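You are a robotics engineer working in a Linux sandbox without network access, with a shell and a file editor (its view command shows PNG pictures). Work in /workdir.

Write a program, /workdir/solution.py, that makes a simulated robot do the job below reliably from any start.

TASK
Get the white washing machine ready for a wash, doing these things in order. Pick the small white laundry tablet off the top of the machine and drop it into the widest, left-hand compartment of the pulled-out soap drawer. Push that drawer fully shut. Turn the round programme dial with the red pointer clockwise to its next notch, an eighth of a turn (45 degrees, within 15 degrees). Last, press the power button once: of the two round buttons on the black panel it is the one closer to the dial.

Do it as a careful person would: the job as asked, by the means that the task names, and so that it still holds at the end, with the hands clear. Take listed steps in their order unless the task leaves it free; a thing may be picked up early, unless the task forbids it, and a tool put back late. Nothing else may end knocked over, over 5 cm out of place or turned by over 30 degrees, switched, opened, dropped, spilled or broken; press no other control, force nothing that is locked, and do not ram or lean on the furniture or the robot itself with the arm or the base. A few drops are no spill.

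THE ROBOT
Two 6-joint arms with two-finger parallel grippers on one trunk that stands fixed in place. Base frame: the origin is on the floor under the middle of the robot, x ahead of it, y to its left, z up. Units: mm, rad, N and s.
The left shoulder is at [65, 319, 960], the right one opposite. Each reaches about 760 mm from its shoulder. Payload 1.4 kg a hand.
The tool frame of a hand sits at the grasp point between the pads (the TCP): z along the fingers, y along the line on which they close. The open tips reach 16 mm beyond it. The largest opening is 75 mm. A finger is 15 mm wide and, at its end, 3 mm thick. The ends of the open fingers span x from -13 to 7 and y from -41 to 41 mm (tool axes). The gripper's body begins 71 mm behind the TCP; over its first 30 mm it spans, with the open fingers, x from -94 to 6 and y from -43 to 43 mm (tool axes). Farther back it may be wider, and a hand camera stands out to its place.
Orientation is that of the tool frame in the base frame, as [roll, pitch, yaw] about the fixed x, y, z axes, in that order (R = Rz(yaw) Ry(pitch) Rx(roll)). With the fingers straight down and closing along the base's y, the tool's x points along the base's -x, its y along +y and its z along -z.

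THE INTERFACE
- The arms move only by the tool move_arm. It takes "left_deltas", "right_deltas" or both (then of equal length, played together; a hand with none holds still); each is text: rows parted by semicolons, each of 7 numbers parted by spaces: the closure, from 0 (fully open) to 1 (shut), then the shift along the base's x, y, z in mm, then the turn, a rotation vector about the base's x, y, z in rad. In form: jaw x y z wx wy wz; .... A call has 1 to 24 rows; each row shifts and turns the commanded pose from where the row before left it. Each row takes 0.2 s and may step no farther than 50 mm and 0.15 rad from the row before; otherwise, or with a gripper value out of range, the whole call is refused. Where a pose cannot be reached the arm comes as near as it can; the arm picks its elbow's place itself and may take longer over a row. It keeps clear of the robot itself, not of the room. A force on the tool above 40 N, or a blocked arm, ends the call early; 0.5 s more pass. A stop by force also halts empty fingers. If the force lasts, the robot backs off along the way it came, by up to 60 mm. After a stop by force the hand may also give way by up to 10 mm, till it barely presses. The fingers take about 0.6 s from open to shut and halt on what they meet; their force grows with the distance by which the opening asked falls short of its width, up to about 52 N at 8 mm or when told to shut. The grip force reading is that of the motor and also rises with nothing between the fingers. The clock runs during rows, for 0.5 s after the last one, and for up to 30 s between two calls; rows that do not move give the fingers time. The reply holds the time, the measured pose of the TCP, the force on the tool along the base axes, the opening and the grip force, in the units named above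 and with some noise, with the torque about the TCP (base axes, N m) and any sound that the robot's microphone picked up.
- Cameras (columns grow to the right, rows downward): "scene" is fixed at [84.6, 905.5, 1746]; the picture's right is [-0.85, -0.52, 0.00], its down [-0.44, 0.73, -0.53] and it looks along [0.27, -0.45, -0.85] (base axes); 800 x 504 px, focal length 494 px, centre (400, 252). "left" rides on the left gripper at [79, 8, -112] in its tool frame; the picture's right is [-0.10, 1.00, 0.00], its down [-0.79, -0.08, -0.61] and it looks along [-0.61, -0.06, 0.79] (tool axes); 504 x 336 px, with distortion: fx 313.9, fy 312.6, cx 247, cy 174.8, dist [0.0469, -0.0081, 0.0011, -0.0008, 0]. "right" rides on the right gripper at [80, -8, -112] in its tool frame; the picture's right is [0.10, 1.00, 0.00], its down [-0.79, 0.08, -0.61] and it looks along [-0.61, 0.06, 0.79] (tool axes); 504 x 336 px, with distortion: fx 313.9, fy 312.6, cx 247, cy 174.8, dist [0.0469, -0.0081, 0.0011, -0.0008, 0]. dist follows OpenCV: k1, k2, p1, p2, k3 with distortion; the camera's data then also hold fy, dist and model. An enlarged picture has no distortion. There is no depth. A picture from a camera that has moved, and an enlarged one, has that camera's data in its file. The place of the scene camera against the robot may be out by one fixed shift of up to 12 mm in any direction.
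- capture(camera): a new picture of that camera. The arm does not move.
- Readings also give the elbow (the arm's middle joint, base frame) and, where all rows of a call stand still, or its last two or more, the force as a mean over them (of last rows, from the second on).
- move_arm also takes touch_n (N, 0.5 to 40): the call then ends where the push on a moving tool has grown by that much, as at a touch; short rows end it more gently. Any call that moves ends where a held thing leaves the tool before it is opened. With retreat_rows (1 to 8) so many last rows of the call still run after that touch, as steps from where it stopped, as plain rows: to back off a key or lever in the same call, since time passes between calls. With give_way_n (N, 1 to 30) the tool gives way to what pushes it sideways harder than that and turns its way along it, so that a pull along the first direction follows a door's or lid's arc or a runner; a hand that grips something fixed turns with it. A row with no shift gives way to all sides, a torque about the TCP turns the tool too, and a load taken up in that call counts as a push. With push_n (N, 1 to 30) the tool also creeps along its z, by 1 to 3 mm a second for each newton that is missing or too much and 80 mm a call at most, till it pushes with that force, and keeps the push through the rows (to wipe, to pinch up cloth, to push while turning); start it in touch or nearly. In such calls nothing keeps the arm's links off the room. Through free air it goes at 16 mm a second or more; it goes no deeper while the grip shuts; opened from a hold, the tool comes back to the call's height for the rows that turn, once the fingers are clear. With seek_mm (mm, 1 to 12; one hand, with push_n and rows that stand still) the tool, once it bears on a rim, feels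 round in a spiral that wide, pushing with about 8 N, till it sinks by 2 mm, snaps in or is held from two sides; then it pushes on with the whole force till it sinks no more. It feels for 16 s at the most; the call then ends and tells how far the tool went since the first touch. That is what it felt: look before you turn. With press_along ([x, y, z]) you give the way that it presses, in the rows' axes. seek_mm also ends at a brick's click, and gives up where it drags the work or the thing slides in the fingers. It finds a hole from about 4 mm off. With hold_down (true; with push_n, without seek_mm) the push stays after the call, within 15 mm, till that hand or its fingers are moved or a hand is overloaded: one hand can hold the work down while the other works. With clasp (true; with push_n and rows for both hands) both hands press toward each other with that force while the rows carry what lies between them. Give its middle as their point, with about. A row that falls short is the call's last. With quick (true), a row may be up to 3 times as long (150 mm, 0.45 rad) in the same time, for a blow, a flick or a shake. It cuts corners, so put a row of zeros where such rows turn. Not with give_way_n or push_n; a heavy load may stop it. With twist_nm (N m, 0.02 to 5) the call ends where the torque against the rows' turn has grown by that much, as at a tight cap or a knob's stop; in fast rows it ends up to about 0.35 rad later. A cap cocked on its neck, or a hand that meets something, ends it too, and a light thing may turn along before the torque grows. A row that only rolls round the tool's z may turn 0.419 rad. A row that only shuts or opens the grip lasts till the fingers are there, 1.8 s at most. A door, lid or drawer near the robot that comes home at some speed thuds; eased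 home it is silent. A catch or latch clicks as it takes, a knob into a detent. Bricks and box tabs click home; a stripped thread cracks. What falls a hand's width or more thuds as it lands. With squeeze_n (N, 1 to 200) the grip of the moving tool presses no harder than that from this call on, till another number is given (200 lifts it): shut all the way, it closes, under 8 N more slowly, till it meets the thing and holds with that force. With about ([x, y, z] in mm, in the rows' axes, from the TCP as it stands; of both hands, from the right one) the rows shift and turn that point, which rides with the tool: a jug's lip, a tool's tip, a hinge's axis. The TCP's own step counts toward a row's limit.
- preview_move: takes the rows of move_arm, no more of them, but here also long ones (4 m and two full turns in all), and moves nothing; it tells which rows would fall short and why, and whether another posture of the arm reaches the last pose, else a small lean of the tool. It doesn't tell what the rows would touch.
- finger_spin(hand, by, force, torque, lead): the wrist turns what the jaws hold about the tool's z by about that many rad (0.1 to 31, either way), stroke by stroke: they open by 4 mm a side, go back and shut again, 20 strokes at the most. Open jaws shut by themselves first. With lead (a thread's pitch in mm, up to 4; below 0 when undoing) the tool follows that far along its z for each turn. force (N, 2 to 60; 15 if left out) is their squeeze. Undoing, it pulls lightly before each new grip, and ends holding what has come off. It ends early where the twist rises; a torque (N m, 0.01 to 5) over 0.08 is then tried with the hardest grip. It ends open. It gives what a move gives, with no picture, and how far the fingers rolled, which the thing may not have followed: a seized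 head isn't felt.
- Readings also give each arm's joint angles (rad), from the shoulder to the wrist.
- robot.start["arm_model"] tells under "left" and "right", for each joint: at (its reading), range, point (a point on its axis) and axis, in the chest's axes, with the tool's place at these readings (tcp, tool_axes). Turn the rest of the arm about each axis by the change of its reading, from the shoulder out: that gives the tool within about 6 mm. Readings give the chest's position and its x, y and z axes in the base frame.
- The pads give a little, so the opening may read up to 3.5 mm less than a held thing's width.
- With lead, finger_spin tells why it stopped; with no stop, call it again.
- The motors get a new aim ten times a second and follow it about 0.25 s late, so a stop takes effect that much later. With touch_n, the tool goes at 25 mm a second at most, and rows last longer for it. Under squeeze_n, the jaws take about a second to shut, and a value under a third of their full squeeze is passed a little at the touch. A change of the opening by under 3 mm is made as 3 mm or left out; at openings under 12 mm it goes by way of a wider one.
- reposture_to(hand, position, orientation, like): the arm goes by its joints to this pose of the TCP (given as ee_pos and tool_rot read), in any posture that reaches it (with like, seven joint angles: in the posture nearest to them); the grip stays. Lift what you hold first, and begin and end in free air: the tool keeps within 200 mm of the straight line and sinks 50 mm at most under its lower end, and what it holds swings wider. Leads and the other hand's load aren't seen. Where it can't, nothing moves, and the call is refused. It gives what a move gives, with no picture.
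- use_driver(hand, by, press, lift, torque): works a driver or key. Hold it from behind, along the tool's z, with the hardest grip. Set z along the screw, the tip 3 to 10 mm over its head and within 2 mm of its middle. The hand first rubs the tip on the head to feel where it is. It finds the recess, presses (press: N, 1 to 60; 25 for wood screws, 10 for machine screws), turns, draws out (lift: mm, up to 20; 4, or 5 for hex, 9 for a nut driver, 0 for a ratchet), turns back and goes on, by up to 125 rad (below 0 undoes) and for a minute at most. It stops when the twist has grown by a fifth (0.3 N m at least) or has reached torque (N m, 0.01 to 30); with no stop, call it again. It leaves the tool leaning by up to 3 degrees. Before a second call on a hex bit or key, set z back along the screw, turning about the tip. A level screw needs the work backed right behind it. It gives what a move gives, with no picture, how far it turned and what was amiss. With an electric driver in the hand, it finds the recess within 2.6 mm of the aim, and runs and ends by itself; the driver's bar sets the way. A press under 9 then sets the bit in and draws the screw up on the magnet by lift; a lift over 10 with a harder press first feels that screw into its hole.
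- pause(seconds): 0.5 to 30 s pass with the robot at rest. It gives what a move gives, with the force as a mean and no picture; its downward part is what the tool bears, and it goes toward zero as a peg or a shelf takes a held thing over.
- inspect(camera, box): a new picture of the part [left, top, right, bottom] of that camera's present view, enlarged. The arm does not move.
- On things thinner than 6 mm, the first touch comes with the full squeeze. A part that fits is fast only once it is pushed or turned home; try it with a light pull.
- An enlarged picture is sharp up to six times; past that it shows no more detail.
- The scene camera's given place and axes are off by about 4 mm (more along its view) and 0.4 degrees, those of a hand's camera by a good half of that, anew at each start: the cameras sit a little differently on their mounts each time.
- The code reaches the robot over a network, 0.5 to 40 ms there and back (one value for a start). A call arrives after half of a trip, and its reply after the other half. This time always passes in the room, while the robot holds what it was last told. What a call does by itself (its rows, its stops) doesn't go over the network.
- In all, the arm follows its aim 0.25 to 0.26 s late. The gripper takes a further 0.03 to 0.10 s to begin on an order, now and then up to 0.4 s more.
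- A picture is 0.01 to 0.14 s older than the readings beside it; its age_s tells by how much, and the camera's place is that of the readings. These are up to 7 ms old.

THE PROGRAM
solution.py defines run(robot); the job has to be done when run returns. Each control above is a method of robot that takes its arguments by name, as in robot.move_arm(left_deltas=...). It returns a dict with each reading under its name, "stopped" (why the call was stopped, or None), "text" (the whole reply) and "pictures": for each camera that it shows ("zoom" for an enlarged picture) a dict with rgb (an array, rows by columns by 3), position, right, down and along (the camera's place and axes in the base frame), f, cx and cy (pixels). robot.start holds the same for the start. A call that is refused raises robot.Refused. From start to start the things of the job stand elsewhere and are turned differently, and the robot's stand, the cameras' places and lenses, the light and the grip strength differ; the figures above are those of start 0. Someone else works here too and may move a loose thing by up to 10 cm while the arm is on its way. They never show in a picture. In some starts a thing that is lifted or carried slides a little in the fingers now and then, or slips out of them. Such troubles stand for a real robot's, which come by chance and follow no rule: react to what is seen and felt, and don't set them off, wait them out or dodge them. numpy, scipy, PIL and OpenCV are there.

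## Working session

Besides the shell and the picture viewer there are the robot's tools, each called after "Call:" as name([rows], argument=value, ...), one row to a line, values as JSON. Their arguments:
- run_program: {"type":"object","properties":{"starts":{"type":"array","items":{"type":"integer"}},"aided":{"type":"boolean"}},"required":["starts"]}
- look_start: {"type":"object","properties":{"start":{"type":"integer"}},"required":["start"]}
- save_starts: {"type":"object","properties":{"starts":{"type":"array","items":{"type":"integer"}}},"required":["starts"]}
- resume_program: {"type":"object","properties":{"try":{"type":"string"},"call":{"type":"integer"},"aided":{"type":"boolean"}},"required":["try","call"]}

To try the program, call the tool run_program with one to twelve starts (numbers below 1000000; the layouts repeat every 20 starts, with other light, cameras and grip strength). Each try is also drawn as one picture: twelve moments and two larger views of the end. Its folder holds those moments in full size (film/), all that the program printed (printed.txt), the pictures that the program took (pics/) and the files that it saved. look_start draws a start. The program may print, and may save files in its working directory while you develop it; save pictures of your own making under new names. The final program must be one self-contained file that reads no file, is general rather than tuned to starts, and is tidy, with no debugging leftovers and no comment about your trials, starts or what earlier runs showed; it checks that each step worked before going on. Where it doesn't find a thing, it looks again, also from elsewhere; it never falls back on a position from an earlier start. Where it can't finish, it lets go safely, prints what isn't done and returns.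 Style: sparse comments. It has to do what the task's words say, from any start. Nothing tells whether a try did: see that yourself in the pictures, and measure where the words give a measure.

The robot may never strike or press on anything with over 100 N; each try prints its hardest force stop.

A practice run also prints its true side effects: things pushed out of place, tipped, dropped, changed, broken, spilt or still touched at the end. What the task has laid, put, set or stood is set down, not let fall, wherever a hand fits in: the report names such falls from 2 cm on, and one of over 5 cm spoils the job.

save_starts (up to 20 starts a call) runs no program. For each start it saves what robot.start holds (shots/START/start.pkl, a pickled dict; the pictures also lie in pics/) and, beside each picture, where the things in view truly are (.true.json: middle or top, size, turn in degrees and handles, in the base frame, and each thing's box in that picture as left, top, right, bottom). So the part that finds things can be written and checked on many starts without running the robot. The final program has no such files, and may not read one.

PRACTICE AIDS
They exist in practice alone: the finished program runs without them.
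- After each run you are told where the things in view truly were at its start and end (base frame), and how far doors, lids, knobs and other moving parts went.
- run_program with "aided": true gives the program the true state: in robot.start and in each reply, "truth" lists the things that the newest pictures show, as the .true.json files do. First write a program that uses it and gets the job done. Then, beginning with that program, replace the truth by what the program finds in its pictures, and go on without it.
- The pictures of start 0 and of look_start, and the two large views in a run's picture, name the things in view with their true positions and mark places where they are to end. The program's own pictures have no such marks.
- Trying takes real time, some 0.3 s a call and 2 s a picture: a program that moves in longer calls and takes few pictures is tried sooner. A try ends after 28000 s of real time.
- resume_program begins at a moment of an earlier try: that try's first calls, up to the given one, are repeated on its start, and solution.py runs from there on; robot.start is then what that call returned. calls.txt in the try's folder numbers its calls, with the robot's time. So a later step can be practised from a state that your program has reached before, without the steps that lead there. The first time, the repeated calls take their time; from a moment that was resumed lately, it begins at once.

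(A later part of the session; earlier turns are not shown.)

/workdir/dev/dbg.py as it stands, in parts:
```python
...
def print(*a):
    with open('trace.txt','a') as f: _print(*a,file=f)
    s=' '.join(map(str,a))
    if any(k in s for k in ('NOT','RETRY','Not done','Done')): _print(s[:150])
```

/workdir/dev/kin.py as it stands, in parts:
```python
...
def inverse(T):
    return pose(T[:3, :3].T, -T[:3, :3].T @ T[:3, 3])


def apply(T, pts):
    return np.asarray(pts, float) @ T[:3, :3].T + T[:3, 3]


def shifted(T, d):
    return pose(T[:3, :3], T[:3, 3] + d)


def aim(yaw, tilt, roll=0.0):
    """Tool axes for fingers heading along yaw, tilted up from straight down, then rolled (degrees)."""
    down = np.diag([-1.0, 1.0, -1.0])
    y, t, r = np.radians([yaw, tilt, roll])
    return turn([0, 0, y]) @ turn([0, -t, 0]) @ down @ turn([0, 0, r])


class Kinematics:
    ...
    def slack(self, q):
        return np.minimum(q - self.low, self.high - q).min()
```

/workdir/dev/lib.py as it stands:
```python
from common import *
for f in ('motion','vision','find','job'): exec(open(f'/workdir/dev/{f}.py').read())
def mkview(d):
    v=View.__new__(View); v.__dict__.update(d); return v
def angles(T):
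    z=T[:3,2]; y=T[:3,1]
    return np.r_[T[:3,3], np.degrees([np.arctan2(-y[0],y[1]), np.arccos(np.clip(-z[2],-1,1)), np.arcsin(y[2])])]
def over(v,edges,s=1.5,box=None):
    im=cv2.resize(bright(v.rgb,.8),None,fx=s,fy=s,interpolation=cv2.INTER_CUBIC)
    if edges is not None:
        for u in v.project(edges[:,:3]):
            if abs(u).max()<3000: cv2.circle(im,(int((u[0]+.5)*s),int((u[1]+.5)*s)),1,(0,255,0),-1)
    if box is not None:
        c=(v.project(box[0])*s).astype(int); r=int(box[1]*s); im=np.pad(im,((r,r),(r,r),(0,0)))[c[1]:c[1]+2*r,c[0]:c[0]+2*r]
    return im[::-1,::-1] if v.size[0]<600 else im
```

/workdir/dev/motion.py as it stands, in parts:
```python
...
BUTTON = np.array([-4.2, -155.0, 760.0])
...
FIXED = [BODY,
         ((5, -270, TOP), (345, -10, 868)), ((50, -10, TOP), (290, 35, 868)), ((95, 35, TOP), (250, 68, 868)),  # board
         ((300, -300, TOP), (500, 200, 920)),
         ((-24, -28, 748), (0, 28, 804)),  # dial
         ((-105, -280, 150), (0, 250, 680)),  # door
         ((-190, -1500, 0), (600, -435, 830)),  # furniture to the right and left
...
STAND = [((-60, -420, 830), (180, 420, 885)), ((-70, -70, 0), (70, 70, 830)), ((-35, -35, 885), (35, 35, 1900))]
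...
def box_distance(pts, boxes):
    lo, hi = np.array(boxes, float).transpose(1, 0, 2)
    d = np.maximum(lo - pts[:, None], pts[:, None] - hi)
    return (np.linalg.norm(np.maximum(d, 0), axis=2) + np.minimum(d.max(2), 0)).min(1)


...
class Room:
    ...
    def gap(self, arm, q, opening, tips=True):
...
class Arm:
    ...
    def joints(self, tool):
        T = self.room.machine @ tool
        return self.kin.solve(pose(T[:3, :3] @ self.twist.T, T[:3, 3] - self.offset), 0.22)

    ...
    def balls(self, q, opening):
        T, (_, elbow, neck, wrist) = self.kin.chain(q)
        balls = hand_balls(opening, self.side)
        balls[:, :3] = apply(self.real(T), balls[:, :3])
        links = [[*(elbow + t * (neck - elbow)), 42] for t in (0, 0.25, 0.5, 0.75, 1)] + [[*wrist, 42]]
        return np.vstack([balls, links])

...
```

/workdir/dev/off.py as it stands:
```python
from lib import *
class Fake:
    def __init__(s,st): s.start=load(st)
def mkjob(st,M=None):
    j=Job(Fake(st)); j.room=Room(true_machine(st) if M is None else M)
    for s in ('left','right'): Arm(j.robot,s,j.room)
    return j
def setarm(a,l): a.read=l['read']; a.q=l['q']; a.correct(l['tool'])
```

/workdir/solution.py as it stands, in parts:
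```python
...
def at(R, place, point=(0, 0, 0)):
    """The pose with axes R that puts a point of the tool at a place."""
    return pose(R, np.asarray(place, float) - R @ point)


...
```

```bash
cd /workdir/dev; cat > t14.py <<'E'
from off import *
np.set_printoptions(precision=0,suppress=True,linewidth=200)
for st in (2,4):
    j=mkjob(st); room=j.room; room.out=0; a=room.arms[1]
    for tilt in (50,60,70,80):
      for yaw in (-30,-15,0,15,30):
        T=at(aim(yaw,tilt),BUTTON,(-6,0,16)); o=[]
        for dx in (-30,0):
            q,left=a.joints(shifted(T,(dx,0,0))); b=a.balls(q,75)[8:]
            g1=box_distance(apply(inverse(room.machine),b[:,:3]),FIXED)-b[:,3]; g2=box_distance(b[:,:3],STAND)-28-b[:,3]
            o+=['left %.0f slack %.2f fixed %.0f(%d) stand %.0f(%d) all %.0f'%(left,a.kin.slack(q),g1.min(),g1.argmin(),g2.min(),g2.argmin(),room.gap(a,q,75,False))]
        if yaw in (0,-15,15): print(st,tilt,yaw,*o,sep=' | ')
E
python t14.py
```

```text
2 | 50 | -15 | left 270 slack 0.66 fixed 19(9) stand 87(27) all 19 | left 245 slack 0.78 fixed -9(9) stand 105(27) all -9
2 | 50 | 0 | left 294 slack 0.56 fixed 30(4) stand 59(27) all 30 | left 267 slack 0.68 fixed 4(4) stand 77(27) all 4
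2 | 50 | 15 | left 304 slack 0.52 fixed 19(4) stand 43(27) all 19 | left 275 slack 0.64 fixed -9(4) stand 61(27) all -9
2 | 60 | -15 | left 293 slack 0.56 fixed 33(6) stand 55(27) all 33 | left 269 slack 0.67 fixed 3(6) stand 74(27) all 3
2 | 60 | 0 | left 320 slack 0.45 fixed 46(1) stand 22(27) all 22 | left 293 slack 0.52 fixed 16(1) stand 42(27) all 16
2 | 60 | 15 | left 331 slack 0.35 fixed 33(1) stand 2(27) all 2 | left 303 slack 0.44 fixed 3(1) stand 22(27) all 3
2 | 70 | -15 | left 306 slack 0.30 fixed 39(6) stand 28(27) all 28 | left 282 slack 0.35 fixed 9(6) stand 49(27) all 9
2 | 70 | 0 | left 331 slack 0.02 fixed 53(1) stand -7(27) all -7 | left 306 slack 0.11 fixed 23(1) stand 15(27) all 15
2 | 70 | 15 | left 342 slack -0.10 fixed 39(1) stand -30(27) all -30 | left 316 slack 0.03 fixed 9(1) stand -7(27) all -7
2 | 80 | -15 | left 301 slack -0.15 fixed 45(6) stand 13(27) all 13 | left 280 slack -0.07 fixed 15(6) stand 35(27) all 15
2 | 80 | 0 | left 324 slack -0.40 fixed 58(1) stand -22(27) all -22 | left 303 slack -0.28 fixed 28(1) stand -0(27) all -0
2 | 80 | 15 | left 334 slack -0.51 fixed 45(1) stand -46(27) all -46 | left 312 slack -0.36 fixed 15(1) stand -23(27) all -23
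4 | 50 | -15 | left 311 slack 0.49 fixed 19(9) stand 60(27) all 19 | left 287 slack 0.59 fixed -9(9) stand 75(27) all -9
4 | 50 | 0 | left 338 slack 0.38 fixed 30(4) stand 32(27) all 30 | left 312 slack 0.48 fixed 4(4) stand 47(27) all 4
4 | 50 | 15 | left 351 slack 0.32 fixed 19(4) stand 16(27) all 16 | left 323 slack 0.44 fixed -9(4) stand 31(27) all -9
4 | 60 | -15 | left 331 slack 0.40 fixed 33(6) stand 26(27) all 26 | left 309 slack 0.50 fixed 3(6) stand 43(27) all 3
4 | 60 | 0 | left 362 slack 0.28 fixed 46(1) stand -8(27) all -8 | left 337 slack 0.38 fixed 16(1) stand 9(27) all 9
4 | 60 | 15 | left 376 slack 0.17 fixed 33(1) stand -26(27) all -26 | left 349 slack 0.28 fixed 3(1) stand -11(27) all -11
4 | 70 | -15 | left 342 slack 0.25 fixed 39(6) stand -5(27) all -5 | left 321 slack 0.27 fixed 9(6) stand 14(27) all 9
4 | 70 | 0 | left 370 slack -0.16 fixed 53(1) stand -44(27) all -44 | left 347 slack -0.05 fixed 23(1) stand -23(27) all -23
4 | 70 | 15 | left 382 slack -0.35 fixed 39(1) stand -68(27) all -68 | left 359 slack -0.19 fixed 9(1) stand -45(27) all -45
4 | 80 | -15 | left 334 slack -0.26 fixed 45(6) stand -22(27) all -22 | left 315 slack -0.20 fixed 15(6) stand -2(27) all -2
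4 | 80 | 0 | left 356 slack -0.61 fixed 58(1) stand -60(27) all -60 | left 338 slack -0.48 fixed 28(1) stand -38(27) all -38
4 | 80 | 15 | left 367 slack -0.79 fixed 45(1) stand -82(27) all -82 | left 348 slack -0.61 fixed 15(1) stand -61(27) all -61
```

```bash
cd /workdir/dev; ls; wc -l kin.py motion.py vision.py find.py job.py dbg.py; cat mk.sh; cat kin.py motion.py
```

```text
P.json
X.pkl
bundle.py
bundle2.py
common.py
dbg.py
exp1.py
find.py
inject.py
job.py
kin.py
lib.py
looks.py
mk.sh
mont.py
motion.py
off.py
probe1.py
probe2.py
probe3.py
probe4.py
probe5.py
probelib.py
show.py
t1.py
t10.py
t11.py
t12.py
t13.py
t14.py
t2.py
t3.py
t4.py
t5.py
t6.py
t7.py
t8.py
t9.py
tri.py
vision.py
   99 kin.py
  240 motion.py
  205 vision.py
  199 find.py
  503 job.py
   29 dbg.py
 1275 total
cd /workdir/dev; cat kin.py dbg.py motion.py vision.py find.py job.py > ../solution.py; python -m py_compile ../solution.py
import contextlib
import copy
from itertools import product

import cv2
import numpy as np
from scipy import ndimage
from scipy.spatial.transform import Rotation

UP = np.array([0.0, 0.0, 1.0])


def turn(v):
    return Rotation.from_rotvec(np.asarray(v, float)).as_matrix()


def rotvec(R):
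    return Rotation.from_matrix(R).as_rotvec()


def pose(R=None, p=(0, 0, 0)):
    T = np.eye(4)
    if R is not None:
        T[:3, :3] = R
    T[:3, 3] = p
    return T


def inverse(T):
    return pose(T[:3, :3].T, -T[:3, :3].T @ T[:3, 3])


def apply(T, pts):
    return np.asarray(pts, float) @ T[:3, :3].T + T[:3, 3]


def shifted(T, d):
    return pose(T[:3, :3], T[:3, 3] + d)


def aim(yaw, tilt, roll=0.0):
    """Tool axes for fingers heading along yaw, tilted up from straight down, then rolled (degrees)."""
    down = np.diag([-1.0, 1.0, -1.0])
    y, t, r = np.radians([yaw, tilt, roll])
    return turn([0, 0, y]) @ turn([0, -t, 0]) @ down @ turn([0, 0, r])


class Kinematics:
    """Closed-form model of one arm; the angles are yaw, three pitches, the wrist's swing and its roll."""

    def __init__(self, model, chest):
        use = [0, 1, 3, 4, 5, 6]
        P = np.array(model["point"])[use] + chest
        A = np.array(model["axis"])[use]
        at = np.array(model["at"])[use]
        tool = np.array(model["tool_axes"]).T
        tcp = np.array(model["tcp"]) + chest
        wrist = P[5] + A[5] * ((P[4] - P[5]) @ A[5])
        self.base = np.array([P[0, 0], P[0, 1], P[1, 2]])
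        self.r0 = np.linalg.norm(P[1] - self.base)
        self.upper, self.fore = np.linalg.norm(P[2] - P[1]), np.linalg.norm(P[3] - P[2])
        self.neck = np.linalg.norm(wrist - P[3])
        self.hand = tool.T @ (tcp - wrist)
        here = self.solve(pose(tool, tcp))[0]
        sign = np.sign([A[0, 2], 1, 1, 1, A[4] @ np.cross(A[3], wrist - P[3]) * -1, A[5] @ tool[:, 2]])
        self.sign, self.zero = sign, here - sign * at
        ends = np.array(model["range"])[use] * sign[:, None] + self.zero[:, None]
        self.low, self.high = ends.min(1), ends.max(1)

    def solve(self, T, bend=0.0):
        """Angles for a tool pose, with the elbow bent at least so far, and the mm of reach left over."""
        R = T[:3, :3]
        w = T[:3, 3] - R @ self.hand - self.base
        yaw = np.arctan2(w[1], w[0])
        c, s = np.cos(yaw), np.sin(yaw)
        L = np.array([[c, s, 0], [-s, c, 0], [0, 0, 1]]) @ R
        swing = np.arcsin(np.clip(L[1, 2], -1, 1))
        pitch = np.arctan2(L[0, 2], L[2, 2])
        pitch += 2 * np.pi * (pitch < -np.pi / 2)
        roll = np.arctan2(L[1, 0], L[1, 1])
        r = np.hypot(w[0], w[1]) - self.r0 - self.neck * np.sin(pitch)
        h = w[2] - self.neck * np.cos(pitch)
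        d = np.hypot(r, h)
        cosine = (d * d - self.upper ** 2 - self.fore ** 2) / (2 * self.upper * self.fore)
        elbow = np.arccos(np.clip(cosine, -1, np.cos(bend)))
        shoulder = np.arctan2(r, h) - np.arctan2(self.fore * np.sin(elbow), self.upper + self.fore * np.cos(elbow))
        return np.array([yaw, shoulder, elbow, pitch - shoulder - elbow, swing, roll]), self.upper + self.fore - d

    def chain(self, q):
        """The tool pose and the places of shoulder, elbow and the two wrist joints."""
        out = np.array([np.cos(q[0]), np.sin(q[0]), 0.0])
        pts = [self.base + self.r0 * out]
        for length, a in zip((self.upper, self.fore, self.neck), np.cumsum(q[1:4])):
            pts.append(pts[-1] + length * (np.sin(a) * out + np.cos(a) * UP))
        R = turn([0, 0, q[0]]) @ turn([0, q[1:4].sum(), 0]) @ turn([-q[4], 0, 0]) @ turn([0, 0, q[5]])
        return pose(R, pts[-1] + R @ self.hand), np.array(pts)

    def slack(self, q):
        return np.minimum(q - self.low, self.high - q).min()


# Machine frame: origin on the floor under the dial's foot, x into the machine, y to the left, z up.
TOP = 850.0
DIAL = np.array([-22.0, 0.0, 776.0])
BUTTON = np.array([-4.2, -155.0, 760.0])
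LAMP = np.array([-2.0, -175.5, 760.0])
DRAWER_OUT = 190.0
TABLET = (36.0, 26.0, 16.0)
BODY = ((-2, -305, 0), (502, 295, TOP))
FIXED = [BODY,
         ((5, -270, TOP), (345, -10, 868)), ((50, -10, TOP), (290, 35, 868)), ((95, 35, TOP), (250, 68, 868)),  # board
         ((300, -300, TOP), (500, 200, 920)),
         ((-24, -28, 748), (0, 28, 804)),  # dial
         ((-105, -280, 150), (0, 250, 680)),  # door
         ((-190, -1500, 0), (600, -435, 830)),  # furniture to the right and left
         ((-50, -1500, 0), (600, -500, 1500)),
         ((-1300, 375, 0), (-470, 1200, 2000)),
         ((-545, 315, 700), (-480, 380, 1500))]
STAND = [((-60, -420, 830), (180, 420, 885)), ((-70, -70, 0), (70, 70, 830)), ((-35, -35, 885), (35, 35, 1900))]


def drawer_boxes(out):
    """Walls, floor, front plate and lip of the drawer when it stands out by so many mm."""
    boxes = [((25, 94, 738), (200, 183.5, 814)), ((25, 265, 738), (200, 268.5, 814)), ((25, 94, 735), (200, 268, 741)),
             ((-2, 78, 730), (25, 290, 822)), ((-28, 125, 750), (0, 246, 767))]
    return [(np.subtract(lo, (out, 0, 0)), np.subtract(hi, (out, 0, 0))) for lo, hi in boxes]


def box_distance(pts, boxes):
    lo, hi = np.array(boxes, float).transpose(1, 0, 2)
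    d = np.maximum(lo - pts[:, None], pts[:, None] - hi)
    return (np.linalg.norm(np.maximum(d, 0), axis=2) + np.minimum(d.max(2), 0)).min(1)


def hand_balls(opening, side):
    """Balls (x, y, z, radius; tool frame) that cover the hand. The first eight are the fingers' ends."""
    w, cam = opening / 2, 8 if side == "left" else -8
    balls = [(x, s * (w + y), z, r) for x, y, z, r in ((4, 2, 13, 3), (-6, 2, 13, 3), (2, 4, -5, 4), (-14, 4, -5, 4))
             for s in (-1, 1)]
    balls += [(x, s * (w + y), z, r) for s in (-1, 1) for x, y, z, r in
              ((0, 8, -28, 7), (-30, 10, -25, 10), (-3, 12, -55, 10), (-45, 22, -58, 14), (-84, 12, -58, 12))]
    balls += [(x, y, -85, 18) for x in (-12, -45, -78) for y in (-36, 0, 36)]
    balls += [(-44, 0, -125, 34), (25, cam, -122, 8), (55, cam, -122, 8), (85, cam, -120, 17)]
    return np.array(balls, float)


class Room:
    """How far an arm keeps from the machine, its neighbours, the stand and the other arm."""

    def __init__(self, machine):
        self.machine, self.out, self.arms = machine, DRAWER_OUT, []

    def gap(self, arm, q, opening, tips=True):
        balls = arm.balls(q, opening)[0 if tips else 8:]
        pts, radii = balls[:, :3], balls[:, 3]
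        near = np.minimum(box_distance(apply(inverse(self.machine), pts), FIXED + drawer_boxes(self.out)),
                          box_distance(pts, STAND) - 28)
        for other in self.arms:
            keep = other.parked if other is not arm else other.foot
            near = np.minimum(near, (np.linalg.norm(pts[:, None] - keep[:, :3], axis=2) - keep[:, 3]).min(1))
        return (near - radii).min()

    def path(self, arm, start, goal, opening, margin):
        """Joint angles from start to goal that keep the margin, or what the two ends allow; None if there is no way."""
        ends = [min(0.75 * g, g - 2) for g in (self.gap(arm, q, opening) for q in (start, goal))]
        weight = np.array([500, 500, 400, 250, 200, 120])

        def free(a, b):
            n = int(np.linalg.norm((b - a) * weight) / 15) + 2
            for t in sorted(np.arange(1, n) / n, key=lambda t: abs(t - 0.5)):
                q = a + t * (b - a)
                need = min(margin, *(g + 0.08 * np.linalg.norm((q - e) * weight) for g, e in zip(ends, (start, goal))))
                if self.gap(arm, q, opening) < need:
                    return False
            return True

        if free(start, goal):
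            return [start, goal]
        rng = np.random.default_rng(0)
        trees = [[start]], [[goal]]
        for i in range(600):
            near = arm.kin.chain(start + np.clip(rng.uniform(-0.3, 1.3), 0, 1) * (goal - start))[0]
            aside = self.machine[:3, :3] @ rng.normal((-25, 0, 50), 25 + i / 5)
            via = arm.kin.solve(shifted(near, aside))[0] + rng.normal(0, i / 1200, 6)
            if arm.kin.slack(via) < 0.1 or via[2] < 0.2 or self.gap(arm, via, opening) < margin:
                continue
            links = []
            for tree in trees:
                nearest = min(tree, key=lambda way: np.linalg.norm((way[-1] - via) * weight))
                links.append(next((way for way in (tree[0], nearest) if free(way[-1], via)), None))
            if all(links):
                return links[0] + [via] + links[1][::-1]
            for tree, way in zip(trees, links):
                if way:
                    tree.append(way + [via])
        return None


class Arm:
    """One arm. Its poses are those of the real fingers in the machine's frame; the hand camera tells how they
    differ from the readings."""

    def __init__(self, robot, side, room):
        self.robot, self.side, self.room = robot, side, room
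        self.kin = Kinematics(robot.start["arm_model"][side], np.array(robot.start["chest position"]))
        self.foot = np.array([[*self.kin.base, 45.0]])
        self.offset, self.twist, self.jaw = np.zeros(3), np.eye(3), 0.0
        self.sag, self.band, self.sense = np.zeros(6), np.radians([0.25, 0.7, 0.3, 0.3, 0.3, 0.3]), np.zeros(6)
        self.take(robot.start)
        self.aimed, self.clicked = self.read, False
        room.arms.append(self)

    def take(self, reply):
        self.reply = reply
        rot = Rotation.from_euler("xyz", reply[self.side + "_tool_rot"]).as_matrix()
        self.read = pose(rot, reply[self.side + "_ee_pos"])
        self.q = self.kin.solve(self.read)[0]
        self.width = reply[self.side + "_width"]
        self.force = self.room.machine[:3, :3].T @ reply.get(self.side + "_mean force", reply[self.side + "_contact_force"])
        self.parked = self.balls(self.q, self.width)

    def real(self, T):
        return pose(T[:3, :3] @ self.twist, T[:3, 3] + self.offset)

    @property
    def tool(self):
        return inverse(self.room.machine) @ self.real(self.read)

    def correct(self, tool):
        """Take it that the hand really stands at this pose."""
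        T = self.room.machine @ tool
        self.offset, self.twist = T[:3, 3] - self.read[:3, 3], self.read[:3, :3].T @ T[:3, :3]

    def joints(self, tool):
        T = self.room.machine @ tool
        return self.kin.solve(pose(T[:3, :3] @ self.twist.T, T[:3, 3] - self.offset), 0.22)

    def tool_at(self, q):
        return inverse(self.room.machine) @ self.real(self.kin.chain(q)[0])

    def balls(self, q, opening):
        T, (_, elbow, neck, wrist) = self.kin.chain(q)
        balls = hand_balls(opening, self.side)
        balls[:, :3] = apply(self.real(T), balls[:, :3])
        links = [[*(elbow + t * (neck - elbow)), 42] for t in (0, 0.25, 0.5, 0.75, 1)] + [[*wrist, 42]]
        return np.vstack([balls, links])

    def play(self, poses, rest=0, **options):
        """Send the commanded pose through these poses; returns why it was stopped, if it was."""
        rows = []
        for T in list(poses) + [poses[-1] if poses else self.aimed] * rest:
            n = int(spread(self.aimed, T, 45.0)) + 1
            step = np.r_[T[:3, 3] - self.aimed[:3, 3], rotvec(T[:3, :3] @ self.aimed[:3, :3].T)] / n
            rows += [" ".join(f"{v:.5f}" for v in [self.jaw, *step])] * n
            self.aimed = T
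        for i in range(0, len(rows), 24):
            self.take(self.robot.move_arm(**{self.side + "_deltas": "; ".join(rows[i:i + 24])}, **options))
            note('move', self, options) #dbg
            self.clicked |= "click" in str(self.reply.get("heard"))
            if self.reply["stopped"]:
                self.aimed = self.read
                return self.reply["stopped"]
        return None

    def grip(self, opening, **options):
        self.jaw = float(np.clip(1 - opening / 75, 0, 1))
        self.play([], 7, **options)

    def steer(self, way, learn=True, **options):
        """Go through these joint angles, leading each joint by what its friction holds back."""
        last, poses = self.q, []
        for q in way:
            self.sense = np.clip((q - last) / np.radians(0.2), -1, 1)
            aimed = np.clip(q + self.sag + self.band * self.sense, self.kin.low + 0.005, self.kin.high - 0.005)
            aimed[2] = max(aimed[2], 0.12)
            poses.append(self.kin.chain(aimed)[0])
            last = q
        stopped = self.play(poses, **options)
        if learn and not stopped:
            miss = way[-1] - self.q
            self.sag = np.clip(self.sag + 0.45 * miss, -0.06, 0.06)
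            self.band = np.clip(self.band + 0.25 * miss * self.sense, 0, 0.03)
        return stopped

    def miss(self, T):
        return np.linalg.norm(self.tool[:3, 3] - T[:3, 3])

    def settle(self, T, within=2.0, tries=10):
        q = self.joints(T)[0]
        for _ in range(tries):
            if spread(self.tool, self.tool_at(q), within, 0.03) < 1 or self.steer([q], rest=3):
                break
        return self.miss(self.tool_at(q)) < 2 * within

    def glide(self, T, step=15.0, within=2.0):
        """Straight to a pose, in short steps."""
        start = self.tool
        n = int(spread(start, T, step, 0.09)) + 1
        for i in range(n):
            if self.steer([self.joints(between(start, T, (i + 1) / n))[0]], rest=3 * (i + 1 == n)):
                return False
        return self.settle(T, within)

    def press(self, T, depth, limit):
        """Aim ever deeper into the machine from a pose, until a click or the force limit; returns whether it clicked."""
        self.clicked = False
        for x in range(2, depth, 2):
            stopped = self.steer([self.joints(shifted(T, (x, 0, 0)))[0]], learn=False)
            if stopped or self.clicked or np.linalg.norm(self.force) > limit:
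                break
        print('  press', x, self.clicked, stopped, self.tool[:3, 3] - T[:3, 3], self.force) #dbg
        return self.clicked

    def back_off(self, by):
        T = shifted(self.tool, by)
        self.steer([self.joints(between(self.tool, T, t))[0] for t in (0.4, 0.7, 1)], learn=False)
        self.settle(T, 5)

    def travel(self, T, within=4.0):
        """To a pose by a way that keeps clear of things."""
        ways = (self.room.path(self, self.q, self.joints(T)[0], 75 * (1 - self.jaw), margin) for margin in (28, 14))
        way = next(filter(None, ways), None)
        if way is None:
            return False
        steps = []
        for a, b in zip(way, way[1:]):
            fine = [self.kin.chain(a + t * (b - a))[0] for t in np.linspace(0, 1, 11)]
            n = int(10 * max(spread(A, B, 25.0, 0.1) for A, B in zip(fine, fine[1:]))) + 1
            steps += [a + (b - a) * (i + 1) / n for i in range(n)]
        return not self.steer(steps, rest=3) and self.settle(T, within)


def spread(A, B, step, angle=0.13):
    """How many steps lie between two poses."""
    return max(np.linalg.norm(B[:3, 3] - A[:3, 3]) / step, np.linalg.norm(rotvec(B[:3, :3] @ A[:3, :3].T)) / angle)


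def between(A, B, t):
    return pose(turn(t * rotvec(B[:3, :3] @ A[:3, :3].T)) @ A[:3, :3], A[:3, 3] + t * (B[:3, 3] - A[:3, 3]))
```

```bash
cd /workdir/dev; cat job.py
```

```text
WIDE, NEAR = (10, 10, 8, 3.5, 3.5, 3.5), (4, 4, 3, 1.2, 1.2, 1.2)
OPENING = 68
LANE = 224.0  # y of the wide compartment's middle
TIP, EYE = (-4, 0, 16), (79, 0, -112)  # fingertips and hand camera in the tool frame
TABLET_AREA = (0, 30), (265, 295)


class Trouble(Exception):
    pass


def need(ok, what):
    if not ok:
        raise Trouble(what)


def at(R, place, point=(0, 0, 0)):
    """The pose with axes R that puts a point of the tool at a place."""
    return pose(R, np.asarray(place, float) - R @ point)


def raised(T, by):
    """Up, and somewhat back from where the fingers head."""
    return shifted(T, by * (UP - 0.6 * T[:3, 2] * (1, 1, 0)))


def degrees_between(A, B):
    return np.degrees(np.linalg.norm(rotvec(A[:3, :3] @ B[:3, :3].T)))


# Each of these yields choices: a cost and the poses that the hand would go through.

def stations(focus, back, tilt):
    """The hand stands back from a point that it is to see between its fingers."""
    for yaw, t in product(range(-60, 61, 10), range(0, 96, 5)):
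        way, R = turn([0, 0, np.radians(yaw)]), aim(yaw, t)
        for d in product((0, -30, 30), (0,), (0, 30)):
            yield abs(yaw) + abs(t - tilt) + 0.5 * np.linalg.norm(d), [pose(R, focus + way @ np.add(back, d))]


def around(focus, back, tilt):
    """Stations for a point and then for its surroundings."""
    return [stations(np.add(focus, d), back, tilt) for d in ((0, 0, 0), (-15, -45, 10), (-15, 35, 20), (-35, -100, 25))]


def peeks(x):
    """The hand camera looks down on a place in the wide compartment, over the drawer's front."""
    floor = np.array(list(product(x + np.arange(-45, 30, 15), (LANE - 20, LANE + 20), (746,))))
    for yaw, tilt, roll in product(range(-45, 61, 15), range(0, 61, 10), range(-90, 91, 30)):
        R = aim(yaw, tilt, roll)
        for far in (270, 320):
            eye = (x, LANE, 750) - far * R @ (-0.43, 0, 0.9)
            hidden = ~unhidden(floor, eye, drawer_boxes(DRAWER_OUT))
            yield 150 * hidden.mean() + 0.2 * abs(roll) + 0.2 * abs(yaw) + 0.05 * (far - 270), [at(R, eye, EYE)]


def grasps(tablet, like=None):
    heading = np.degrees(np.arctan2(tablet[1, 0], tablet[0, 0]))
    for yaw, tilt in product(range(-100, 101, 4), range(10, 80, 3)):
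        skew, R = abs((yaw - heading + 90) % 180 - 90), aim(yaw, tilt)
        for shallow in (0, 4, 8):
            T = at(R, tablet[:3, 3], (-3, 0, 8 + shallow))
            T[2, 3] = TOP + 2.5 - (R @ (5, 0, 16))[2]
            cost = 0.7 * min(skew, 100 - skew) + 0.4 * abs(tilt - 30) + 1.5 * max(tilt - 64, 0) + 0.15 * abs(yaw) + 3 * shallow
            cost += 0 if like is None else 0.7 * degrees_between(like, T)
            yield cost, [raised(T, max(32, TOP + 42 - apply(T, EYE)[2])), T]


def drops():
    for yaw in range(-40, 41, 5):
        for tilt in range(0, 61, 5):
            R = aim(yaw, tilt)
            for x in (-55, -75, -95):
                for z in range(772, 835, 8):
                    cost = 0.7 * abs(yaw) + 0.4 * abs(tilt - 25) + 0.7 * (z - 772) + 0.15 * abs(x + 55)
                    yield cost, [pose(R, (x, LANE, 880)), pose(R, (x, LANE, z))]


def gates(here):
    """At the front edge of the top, in line with the wide compartment."""
    for yaw in range(-60, 61, 5):
        for tilt in range(10, 71, 5):
            for x in (25, 10, -5):
                T = pose(aim(yaw, tilt), (x, LANE, here[2, 3]))
                yield degrees_between(here, T) + 0.3 * abs(yaw) + 0.5 * (25 - x), [T]


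def pushes(depths, like=None):
    """Against the drawer's front, above its lip; like is the pose a step before."""
    lanes = (185, 220, 255) if like is None else [apply(like, TIP)[1]]
    for yaw in range(-70, 71, 5):
        for tilt in range(0, 86, 5):
            R = aim(yaw, tilt)
            if like is None or np.trace(R.T @ like[:3, :3]) > 2.96:
                for y in lanes:
                    yield 0.5 * abs(yaw) + 0.4 * abs(tilt - 75) + 0.1 * (y - 185), [at(R, (x, y, 795), TIP) for x in depths]


def holds(by):
    for tilt in range(55, 101, 5):
        for yaw in range(-20, 21, 10):
            for first in range(-90, 91, 15):
                Rs = [turn([np.radians(first + d), 0, 0]) @ aim(yaw, tilt) for d in (0, by)]
                poses = [at(R, DIAL + (11, 0, 0), (-1, 0, 11)) for R in Rs]
                yield abs(tilt - 85) + 2 * abs(yaw) + 0.2 * abs(first + by / 3), [shifted(poses[0], (-40, 0, 0))] + poses


def presses():
    for tilt in range(50, 101, 5):
        for yaw in range(-40, 41, 5):
            T = at(aim(yaw, tilt), BUTTON, (-1 - 5 * np.clip((90 - tilt) / 12, -1, 1), 0, 16))
            yield abs(tilt - 80) + abs(yaw), [shifted(T, (-30, 0, 0)), T, shifted(T, (14, 0, 0))]


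class Job:
    def __init__(self, robot):
        self.robot, self.room, self.arm = robot, None, None

    def find_machine(self):
        machine, share = find_machine(self.robot.start["pictures"]["scene"])
        for camera in "scene", "left", "right", "scene":
            if share < 0.6:
                machine, share = find_machine(self.robot.capture(camera=camera)["pictures"][camera])
        print('machine', round(share, 2), angles(machine)[:4]) #dbg
        need(share > 0.55, "the washing machine is not in sight")
        self.room = Room(machine)
        for side in "left", "right":
            Arm(self.robot, side, self.room)

    def best(self, arm, choices, opening, margin, tips=False):
        """The cheapest choice whose poses the arm reaches, with costs added for cramped ones."""
        rated = []
        for cost, poses in choices:
            qs = []
            for T in poses[::-1]:
                q, left = arm.joints(T)
                slack = arm.kin.slack(q)
                if left < 4 or slack < 0.05:
                    break
                qs.append(q)
                cost += (max(20 - left, 0) + 100 * max(0.2 - slack, 0)) / len(poses)
            else:
                rated.append((cost, poses, qs))
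        best = np.inf, None
        for cost, poses, qs in sorted(rated, key=lambda r: r[0]):
            if cost > best[0]:
                break
            gap = min(self.room.gap(arm, q, opening, tips) for q in qs)
            if gap > margin / 4:
                best = min(best, (cost + 40 * max(1 - gap / margin, 0), poses), key=lambda b: b[0])
        return best

    def plan(self, choices, opening, margin, tips=False):
        cost, poses = self.best(self.arm, choices, opening, margin, tips)
        need(poses, "it is out of reach")
        print(' plan', round(cost), angles(poses[-1])) if opening else 0 #dbg
        return poses

    def use(self, *moves):
        """Take the arm that does these moves best and park the other; returns whether either can do them."""
        moves, arms = [(list(choices), *rest) for choices, *rest in moves], self.room.arms
        costs = [sum(self.best(arm, *move)[0] for move in moves) + 20 * (arm is not self.arm) for arm in arms]
        if min(costs) == np.inf:
            return False
        arm = arms[int(np.argmin(costs))]
        print(' use', arm.side, np.round(costs)) #dbg
        if arm is not self.arm:
            self.park()
        self.arm = arm
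        return True

    def park(self):
        arm = self.arm
        if arm is not None:
            folded = [np.array([yaw, -0.1, 1.6, 1.4, 0, 0]) for yaw in np.arange(-1.2, 1.3, 0.2)]
            q = max(folded, key=lambda q: min(self.room.gap(arm, q, 75), 70) + 10 * q[0] * np.sign(arm.kin.base[1]))
            self.go(arm.tool_at(q), 10)

    def go(self, T, within=4.0):
        need(any(self.arm.travel(T, within) for _ in range(3)), "the way is blocked")

    def hand_view(self):
        arm = self.arm
        width, height = self.robot.start["pictures"][arm.side]["rgb"].shape[1::-1]
        picture = self.robot.inspect(camera=arm.side, box=[0, 0, width, height])["pictures"]["zoom"]
        view = View(picture, arm.read @ inverse(arm.tool))
        view.hide_fingers(arm.tool, arm.width)
        return view

    def look(self, sigma=NEAR, drawer=True):
        """Correct the hand's pose by the machine's edges; returns the view and whether they were found."""
        arm, view, out = self.arm, self.hand_view(), self.room.out
        matcher, tool, eye = Matcher(view), arm.tool, view.camera
        model = np.vstack([machine_edges(), drawer_edges(out)]) if drawer else machine_edges()
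        for sigma in [sigma] + [NEAR] * (sigma is not NEAR):
            edges = in_sight(model, view, out, 4 * sigma[0])
            if len(edges) < 20:
                share = count = 0
                break
            x, share, count = matcher.fit(edges, tool[:3, 3], sigma, tries=4 if sigma is NEAR else 16)
            back = inverse(moved(x, tool[:3, 3]))
            tool, view.camera = back @ tool, back @ view.camera
        found = share > 0.6 and count > 35
        print('  look', len(SHOTS), round(share, 2), round(count), 'by', tool[:3, 3] - arm.tool[:3, 3], np.degrees(rotvec(tool[:3, :3] @ arm.tool[:3, :3].T)), 'at', angles(tool), '' if found else 'NOT FOUND') #dbg
        shot('look', view, edges, tool=tool, before=arm.tool, out=out) #dbg
        if found:
            arm.correct(tool)
        else:
            view.camera = eye
        return view, found

    def views(self, places, drawer=True):
        """A view from each of these places in turn, with the hand's pose corrected."""
        for choices in places:
            self.arm.jaw = 0.0
            poses = self.best(self.arm, choices, 75, 35, True)[1]
            if poses and self.arm.travel(poses[0]):
                view, found = self.look(WIDE, drawer)
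                if found:
                    yield view

    def observe(self, what, measure, places, drawer=True):
        """The first answer that a measure gives in the views from these places."""
        for view in self.views(places, drawer):
            value = measure(view)
            if value is not None:
                return value
        raise Trouble(what + " cannot be seen")

    def spot_tablet(self):
        """The tablet on the top, from the fixed camera."""
        lo, hi = (-60, 30, TOP), (300, 310, TOP)
        whole = View(self.robot.start["pictures"]["scene"], self.room.machine)
        uv = whole.project(np.array(np.meshgrid(*zip(lo, hi))).reshape(3, -1).T)
        box = np.clip([uv.min(0) - 12, uv.max(0) + 12], 0, whole.size).astype(int).ravel().tolist()
        view = View(self.robot.inspect(camera="scene", box=box)["pictures"]["zoom"], self.room.machine)
        edges = in_sight(np.vstack([machine_edges(), drawer_edges(self.room.out)]), view, self.room.out)
        pivot = np.add(lo, hi) / 2
        x, share, _ = Matcher(view).fit(edges, pivot, (4, 4, 6, 0.2, 0.2, 0.5), slop=2.0)
        if share > 0.5:
            view.camera = inverse(moved(x, pivot)) @ view.camera
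        return search_tablet(view, *TABLET_AREA, least=0.55)

    def track_tablet(self, view, guess):
        """The tablet near where it was, else anywhere on the top that the view shows."""
        if guess is not None:
            tablet, share = fit_tablet(view, guess)
            print('  track', share and round(share, 2), angles(tablet)[:4]) #dbg
            shot('track', view, tablet_edges(tablet, view.camera[:3, 3]), tablet=tablet) #dbg
            if share is None or share > 0.62:
                return tablet if share else None
        return search_tablet(view, *TABLET_AREA)

    def survey(self, guess):
        x, y = (60, LANE) if guess is None else guess[:2, 3]
        for view in self.views(around((x, y, TOP), (-80 - x, 0, 55), 30)):
            tablet = self.track_tablet(view, guess)
            if tablet is not None:
                return tablet
        return None

    def tablet_inside(self):
        return any(map(tablet_in_drawer, self.views(map(peeks, (-80, -120, -45)))))

    def holds_tablet(self):
        arm = self.arm
        if arm.jaw == 1 and arm.reply["stopped"]:
            arm.grip(0)
        return arm.jaw == 1 and 12 < arm.width < 48

    def level(self, tablet):
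        """The tablet lies on the top, so an error in its height is the hand's."""
        self.arm.correct(shifted(self.arm.tool, (TOP - tablet[2, 3]) * UP))
        return shifted(tablet, (TOP - tablet[2, 3]) * UP)

    def hover(self, tablet):
        """Stand above the tablet, following it if it has moved; returns its pose and the grasp, or None."""
        arm, grasp = self.arm, None
        for _ in range(5):
            poses = self.best(arm, grasps(tablet, grasp), OPENING, 12)[1]
            if poses is None:
                return None
            above, grasp = poses
            print(' hover', angles(grasp)) #dbg
            self.go(above)
            seen = self.track_tablet(self.look()[0], tablet)
            if seen is None:
                return None
            seen = self.level(seen)
            off, tablet = seen[:3, 3] - tablet[:3, 3], seen
            poses = self.best(arm, grasps(tablet, grasp), OPENING, 12)[1]
            if poses and spread(poses[1], grasp, 15, 0.17) < 1:
                return tablet, poses[1]
            if poses is None and np.linalg.norm(off) < 12:
                return tablet, shifted(grasp, off)
        return None

    def pick(self, tablet):
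        """Close in on the tablet, looking on the way, and lift it a little; returns whether it is held."""
        arm, found = self.arm, self.hover(tablet)
        if found is None:
            return False
        tablet, grasp = found
        arm.jaw = 1 - OPENING / 75
        arm.glide(grasp, 10)
        if apply(arm.tool, EYE)[2] > TOP + 8:
            seen, share = fit_tablet(self.look()[0], tablet)
            print('  low', share and round(share, 2), angles(seen)[:4], seen[:3, 3] - tablet[:3, 3]) #dbg
            if share and share > 0.62:
                arm.settle(shifted(grasp, self.level(seen)[:3, 3] - tablet[:3, 3]), 2.5)
        arm.grip(0, squeeze_n=18)
        print(' width', arm.width, angles(arm.tool)) #dbg
        shot('held', self.hand_view()) #dbg
        if self.holds_tablet():
            arm.glide(raised(arm.tool, max(17, TOP - apply(arm.tool, EYE)[2])), 10, 3)
        return self.holds_tablet()

    def carry(self, T, within):
        """Returns whether the tablet has come along to this pose."""
        for _ in range(3):
            self.arm.glide(T, 15, within)
            if not self.holds_tablet():
                return False
            if self.arm.miss(T) < 15:
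                return True
        raise Trouble("the tablet's way is blocked")

    def deliver(self):
        """Carry the tablet low over the top and down into the wide compartment; returns whether it was let go there."""
        arm = self.arm
        over, low = self.plan(drops(), arm.width + 8, 8, True)
        gate = self.plan(gates(arm.tool), arm.width, 8)[0]
        if not (self.carry(gate, 4) and self.carry(over, 4)):
            return False
        self.look()
        if not (self.carry(over, 3) and self.carry(low, 3)):
            return False
        print(' release', arm.width, angles(arm.tool)) #dbg
        arm.grip(arm.width + 10)
        arm.glide(over, 20, 6)
        return True

    def let_go(self):
        """Open the fingers, with a held tablet set down first, and draw them clear."""
        arm = self.arm
        x, _, z = arm.tool[:3, 3]
        if x > 5 and z > TOP and self.holds_tablet():
            arm.glide(shifted(arm.tool, (TOP + 17 - z) * UP), 8, 3)
        in_drawer = self.room.out > -x and z < TOP
        arm.grip(min(arm.width + 12, 75))
        if z < TOP + 45:
            arm.back_off((TOP + 50 - z) * UP if z > TOP or in_drawer else (-40, 0, 0))

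    def load_tablet(self):
        tablet, touched = self.spot_tablet(), False
        for _ in range(8):
            if tablet is None or not self.use((grasps(tablet), OPENING, 12), (drops(), 40, 8, True)):
                need(self.use((drops(), 40, 8, True)), "the drawer is out of reach")
            tablet = self.survey(tablet)
            if tablet is None:
                if touched and self.tablet_inside():
                    return
                self.park()
                tablet = self.spot_tablet()
                continue
            touched = True
            if self.pick(tablet) and self.deliver():
                if self.tablet_inside():
                    return
                print('NOT SEEN INSIDE') #dbg
                self.arm.grip(0)  # it may lie hidden in the drawer, if it is neither in the hand nor on the top
                need(self.arm.width < 8, "the tablet sticks to the fingers")
                tablet = self.survey(None)
                if tablet is None:
                    return
            else:
                print('RETRY tablet', self.arm.width, angles(self.arm.tool)) #dbg
                self.let_go()
        raise Trouble("the tablet could not be found, reached or held")

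    def push_drawer(self, force):
        """Push the drawer's front with shut fingers, easing it home; returns whether its catch clicked."""
        arm, room = self.arm, self.room
        T = self.plan(pushes((-room.out - 35, -room.out - 2)), 0, 15)[0]
        arm.jaw = 1.0
        self.go(T)
        self.look(WIDE)
        arm.settle(T, 4)
        print(' push from', angles(T)) #dbg
        friction, arm.clicked, stopped = (arm.sag, arm.band), False, None
        for x in np.linspace(-room.out - 35, -18, int(room.out / 15) + 3)[1:]:
            room.out = min(room.out, -x - 2)
            T = self.plan(pushes([x], T), 0, 15)[0]
            stopped = arm.steer([arm.joints(T)[0]])
            if stopped:
                break
        print(' push to', angles(T), arm.tool[:3, 3] - T[:3, 3], arm.force, stopped) #dbg
        clicked = arm.clicked or not stopped and arm.press(T, 80, force)
        room.out = max(-apply(arm.tool, TIP)[0] - 2, 0)
        arm.sag, arm.band = friction
        arm.back_off((-35, 0, 0))
        return clicked

    def shut_drawer(self):
        room = self.room
        for attempt in range(4):
            clicked = self.push_drawer(32 + 10 * attempt)
            most = room.out + 25
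            gap = self.observe("the drawer", lambda view: drawer_gap(view, most), around((-room.out, 110, 820), (-75, 0, 60), 30), False)
            print(' drawer', clicked, room.out, gap) #dbg
            room.out = max(gap, 0)
            if gap < (6 if clicked else 2.5 if attempt else -9):
                room.out = 0
                return
        raise Trouble("it does not shut")

    def twist_dial(self, by):
        arm = self.arm
        before, hold, _ = self.plan(holds(by), 75, 10)
        self.go(before)
        self.look()
        arm.glide(hold, 10)
        self.look()
        arm.settle(hold)
        arm.grip(0, squeeze_n=30)
        print(' dial width', arm.width, angles(arm.tool)) #dbg
        if 42 < arm.width < 60:
            start, ahead = arm.tool, 0.0
            for _ in range(20):
                left = by - np.degrees(rotvec(arm.tool[:3, :3] @ start[:3, :3].T))[0]
                if left * np.sign(by) < 1 or abs(ahead) > abs(by) + 20:
                    break
                ahead += np.clip(left, -8, 8)
                if arm.steer([arm.joints(moved(np.array([0, 0, 0, ahead, 0, 0]), DIAL) @ start)[0]], learn=False):
                    break
            print(' turned', left, ahead, arm.force, arm.reply[arm.side + '_wrist_torque']) #dbg
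        arm.grip(75)
        arm.back_off((-40, 0, 0))

    def turn_dial(self):
        need(self.use((holds(45), 75, 10)), "the dial is out of reach")
        goal = None
        for attempt in range(5):
            angle = self.observe("the dial's pointer", pointer_angle, around((0, -20, 776), (-120, 0, 35), 65))
            goal = 45 * round(angle / 45) + 45 if goal is None else goal
            by = (goal - angle + 180) % 360 - 180
            if abs(by) < 10:
                return
            need(attempt < 4, "it does not go to the next notch")
            self.twist_dial(by if attempt else 45)

    def poke_button(self, force):
        """One press with shut fingers; returns whether it clicked."""
        arm = self.arm
        before, touch, _ = self.plan(presses(), 75, 10)
        self.go(before)
        self.look()
        arm.glide(shifted(touch, (-18, 0, 0)), 10)
        self.look()
        arm.grip(0, squeeze_n=18)
        near = shifted(touch, (-10, 0, 0))
        arm.clicked = False
        if arm.glide(near, 6, 1.5) and not arm.clicked:
            arm.press(near, 50, force)
        shot('pressed', self.hand_view()) #dbg
        arm.back_off((-30, 0, 0))
        return arm.clicked

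    def press_power(self):
        need(self.use((presses(), 75, 10)), "the button is out of reach")
        first, clicked = None, False
        for attempt in range(5):
            on = self.observe("the power lamp", power_on, around((0, -125, 776), (-130, 0, 35), 65))
            first = on if first is None else first
            if on != first:
                return
            need(not clicked, "the button clicked, but the lamp did not change")
            need(attempt < 4, "the button does not go in")
            clicked = self.poke_button(30 + 10 * attempt)


def run(robot):
    job = Job(robot)
    steps = [("find the machine", job.find_machine), ("put the tablet into the drawer", job.load_tablet),
             ("shut the drawer", job.shut_drawer), ("turn the dial", job.turn_dial),
             ("press the power button", job.press_power), ("draw the hand back", job.park)]
    for i, (_, step) in enumerate(steps):
        try:
            print('==', _) #dbg
            step()
        except Exception as trouble:
            import traceback; print(traceback.format_exc()) #dbg
            print(f"Not done ({trouble}):", ", ".join(name for name, _ in steps[i:]))
            if job.arm is not None:
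                    job.let_go()
                    job.park()
            return
        finally: #dbg
            dump() #dbg
    print("Done: tablet in the drawer, drawer shut, dial turned one notch, power button pressed.")
```

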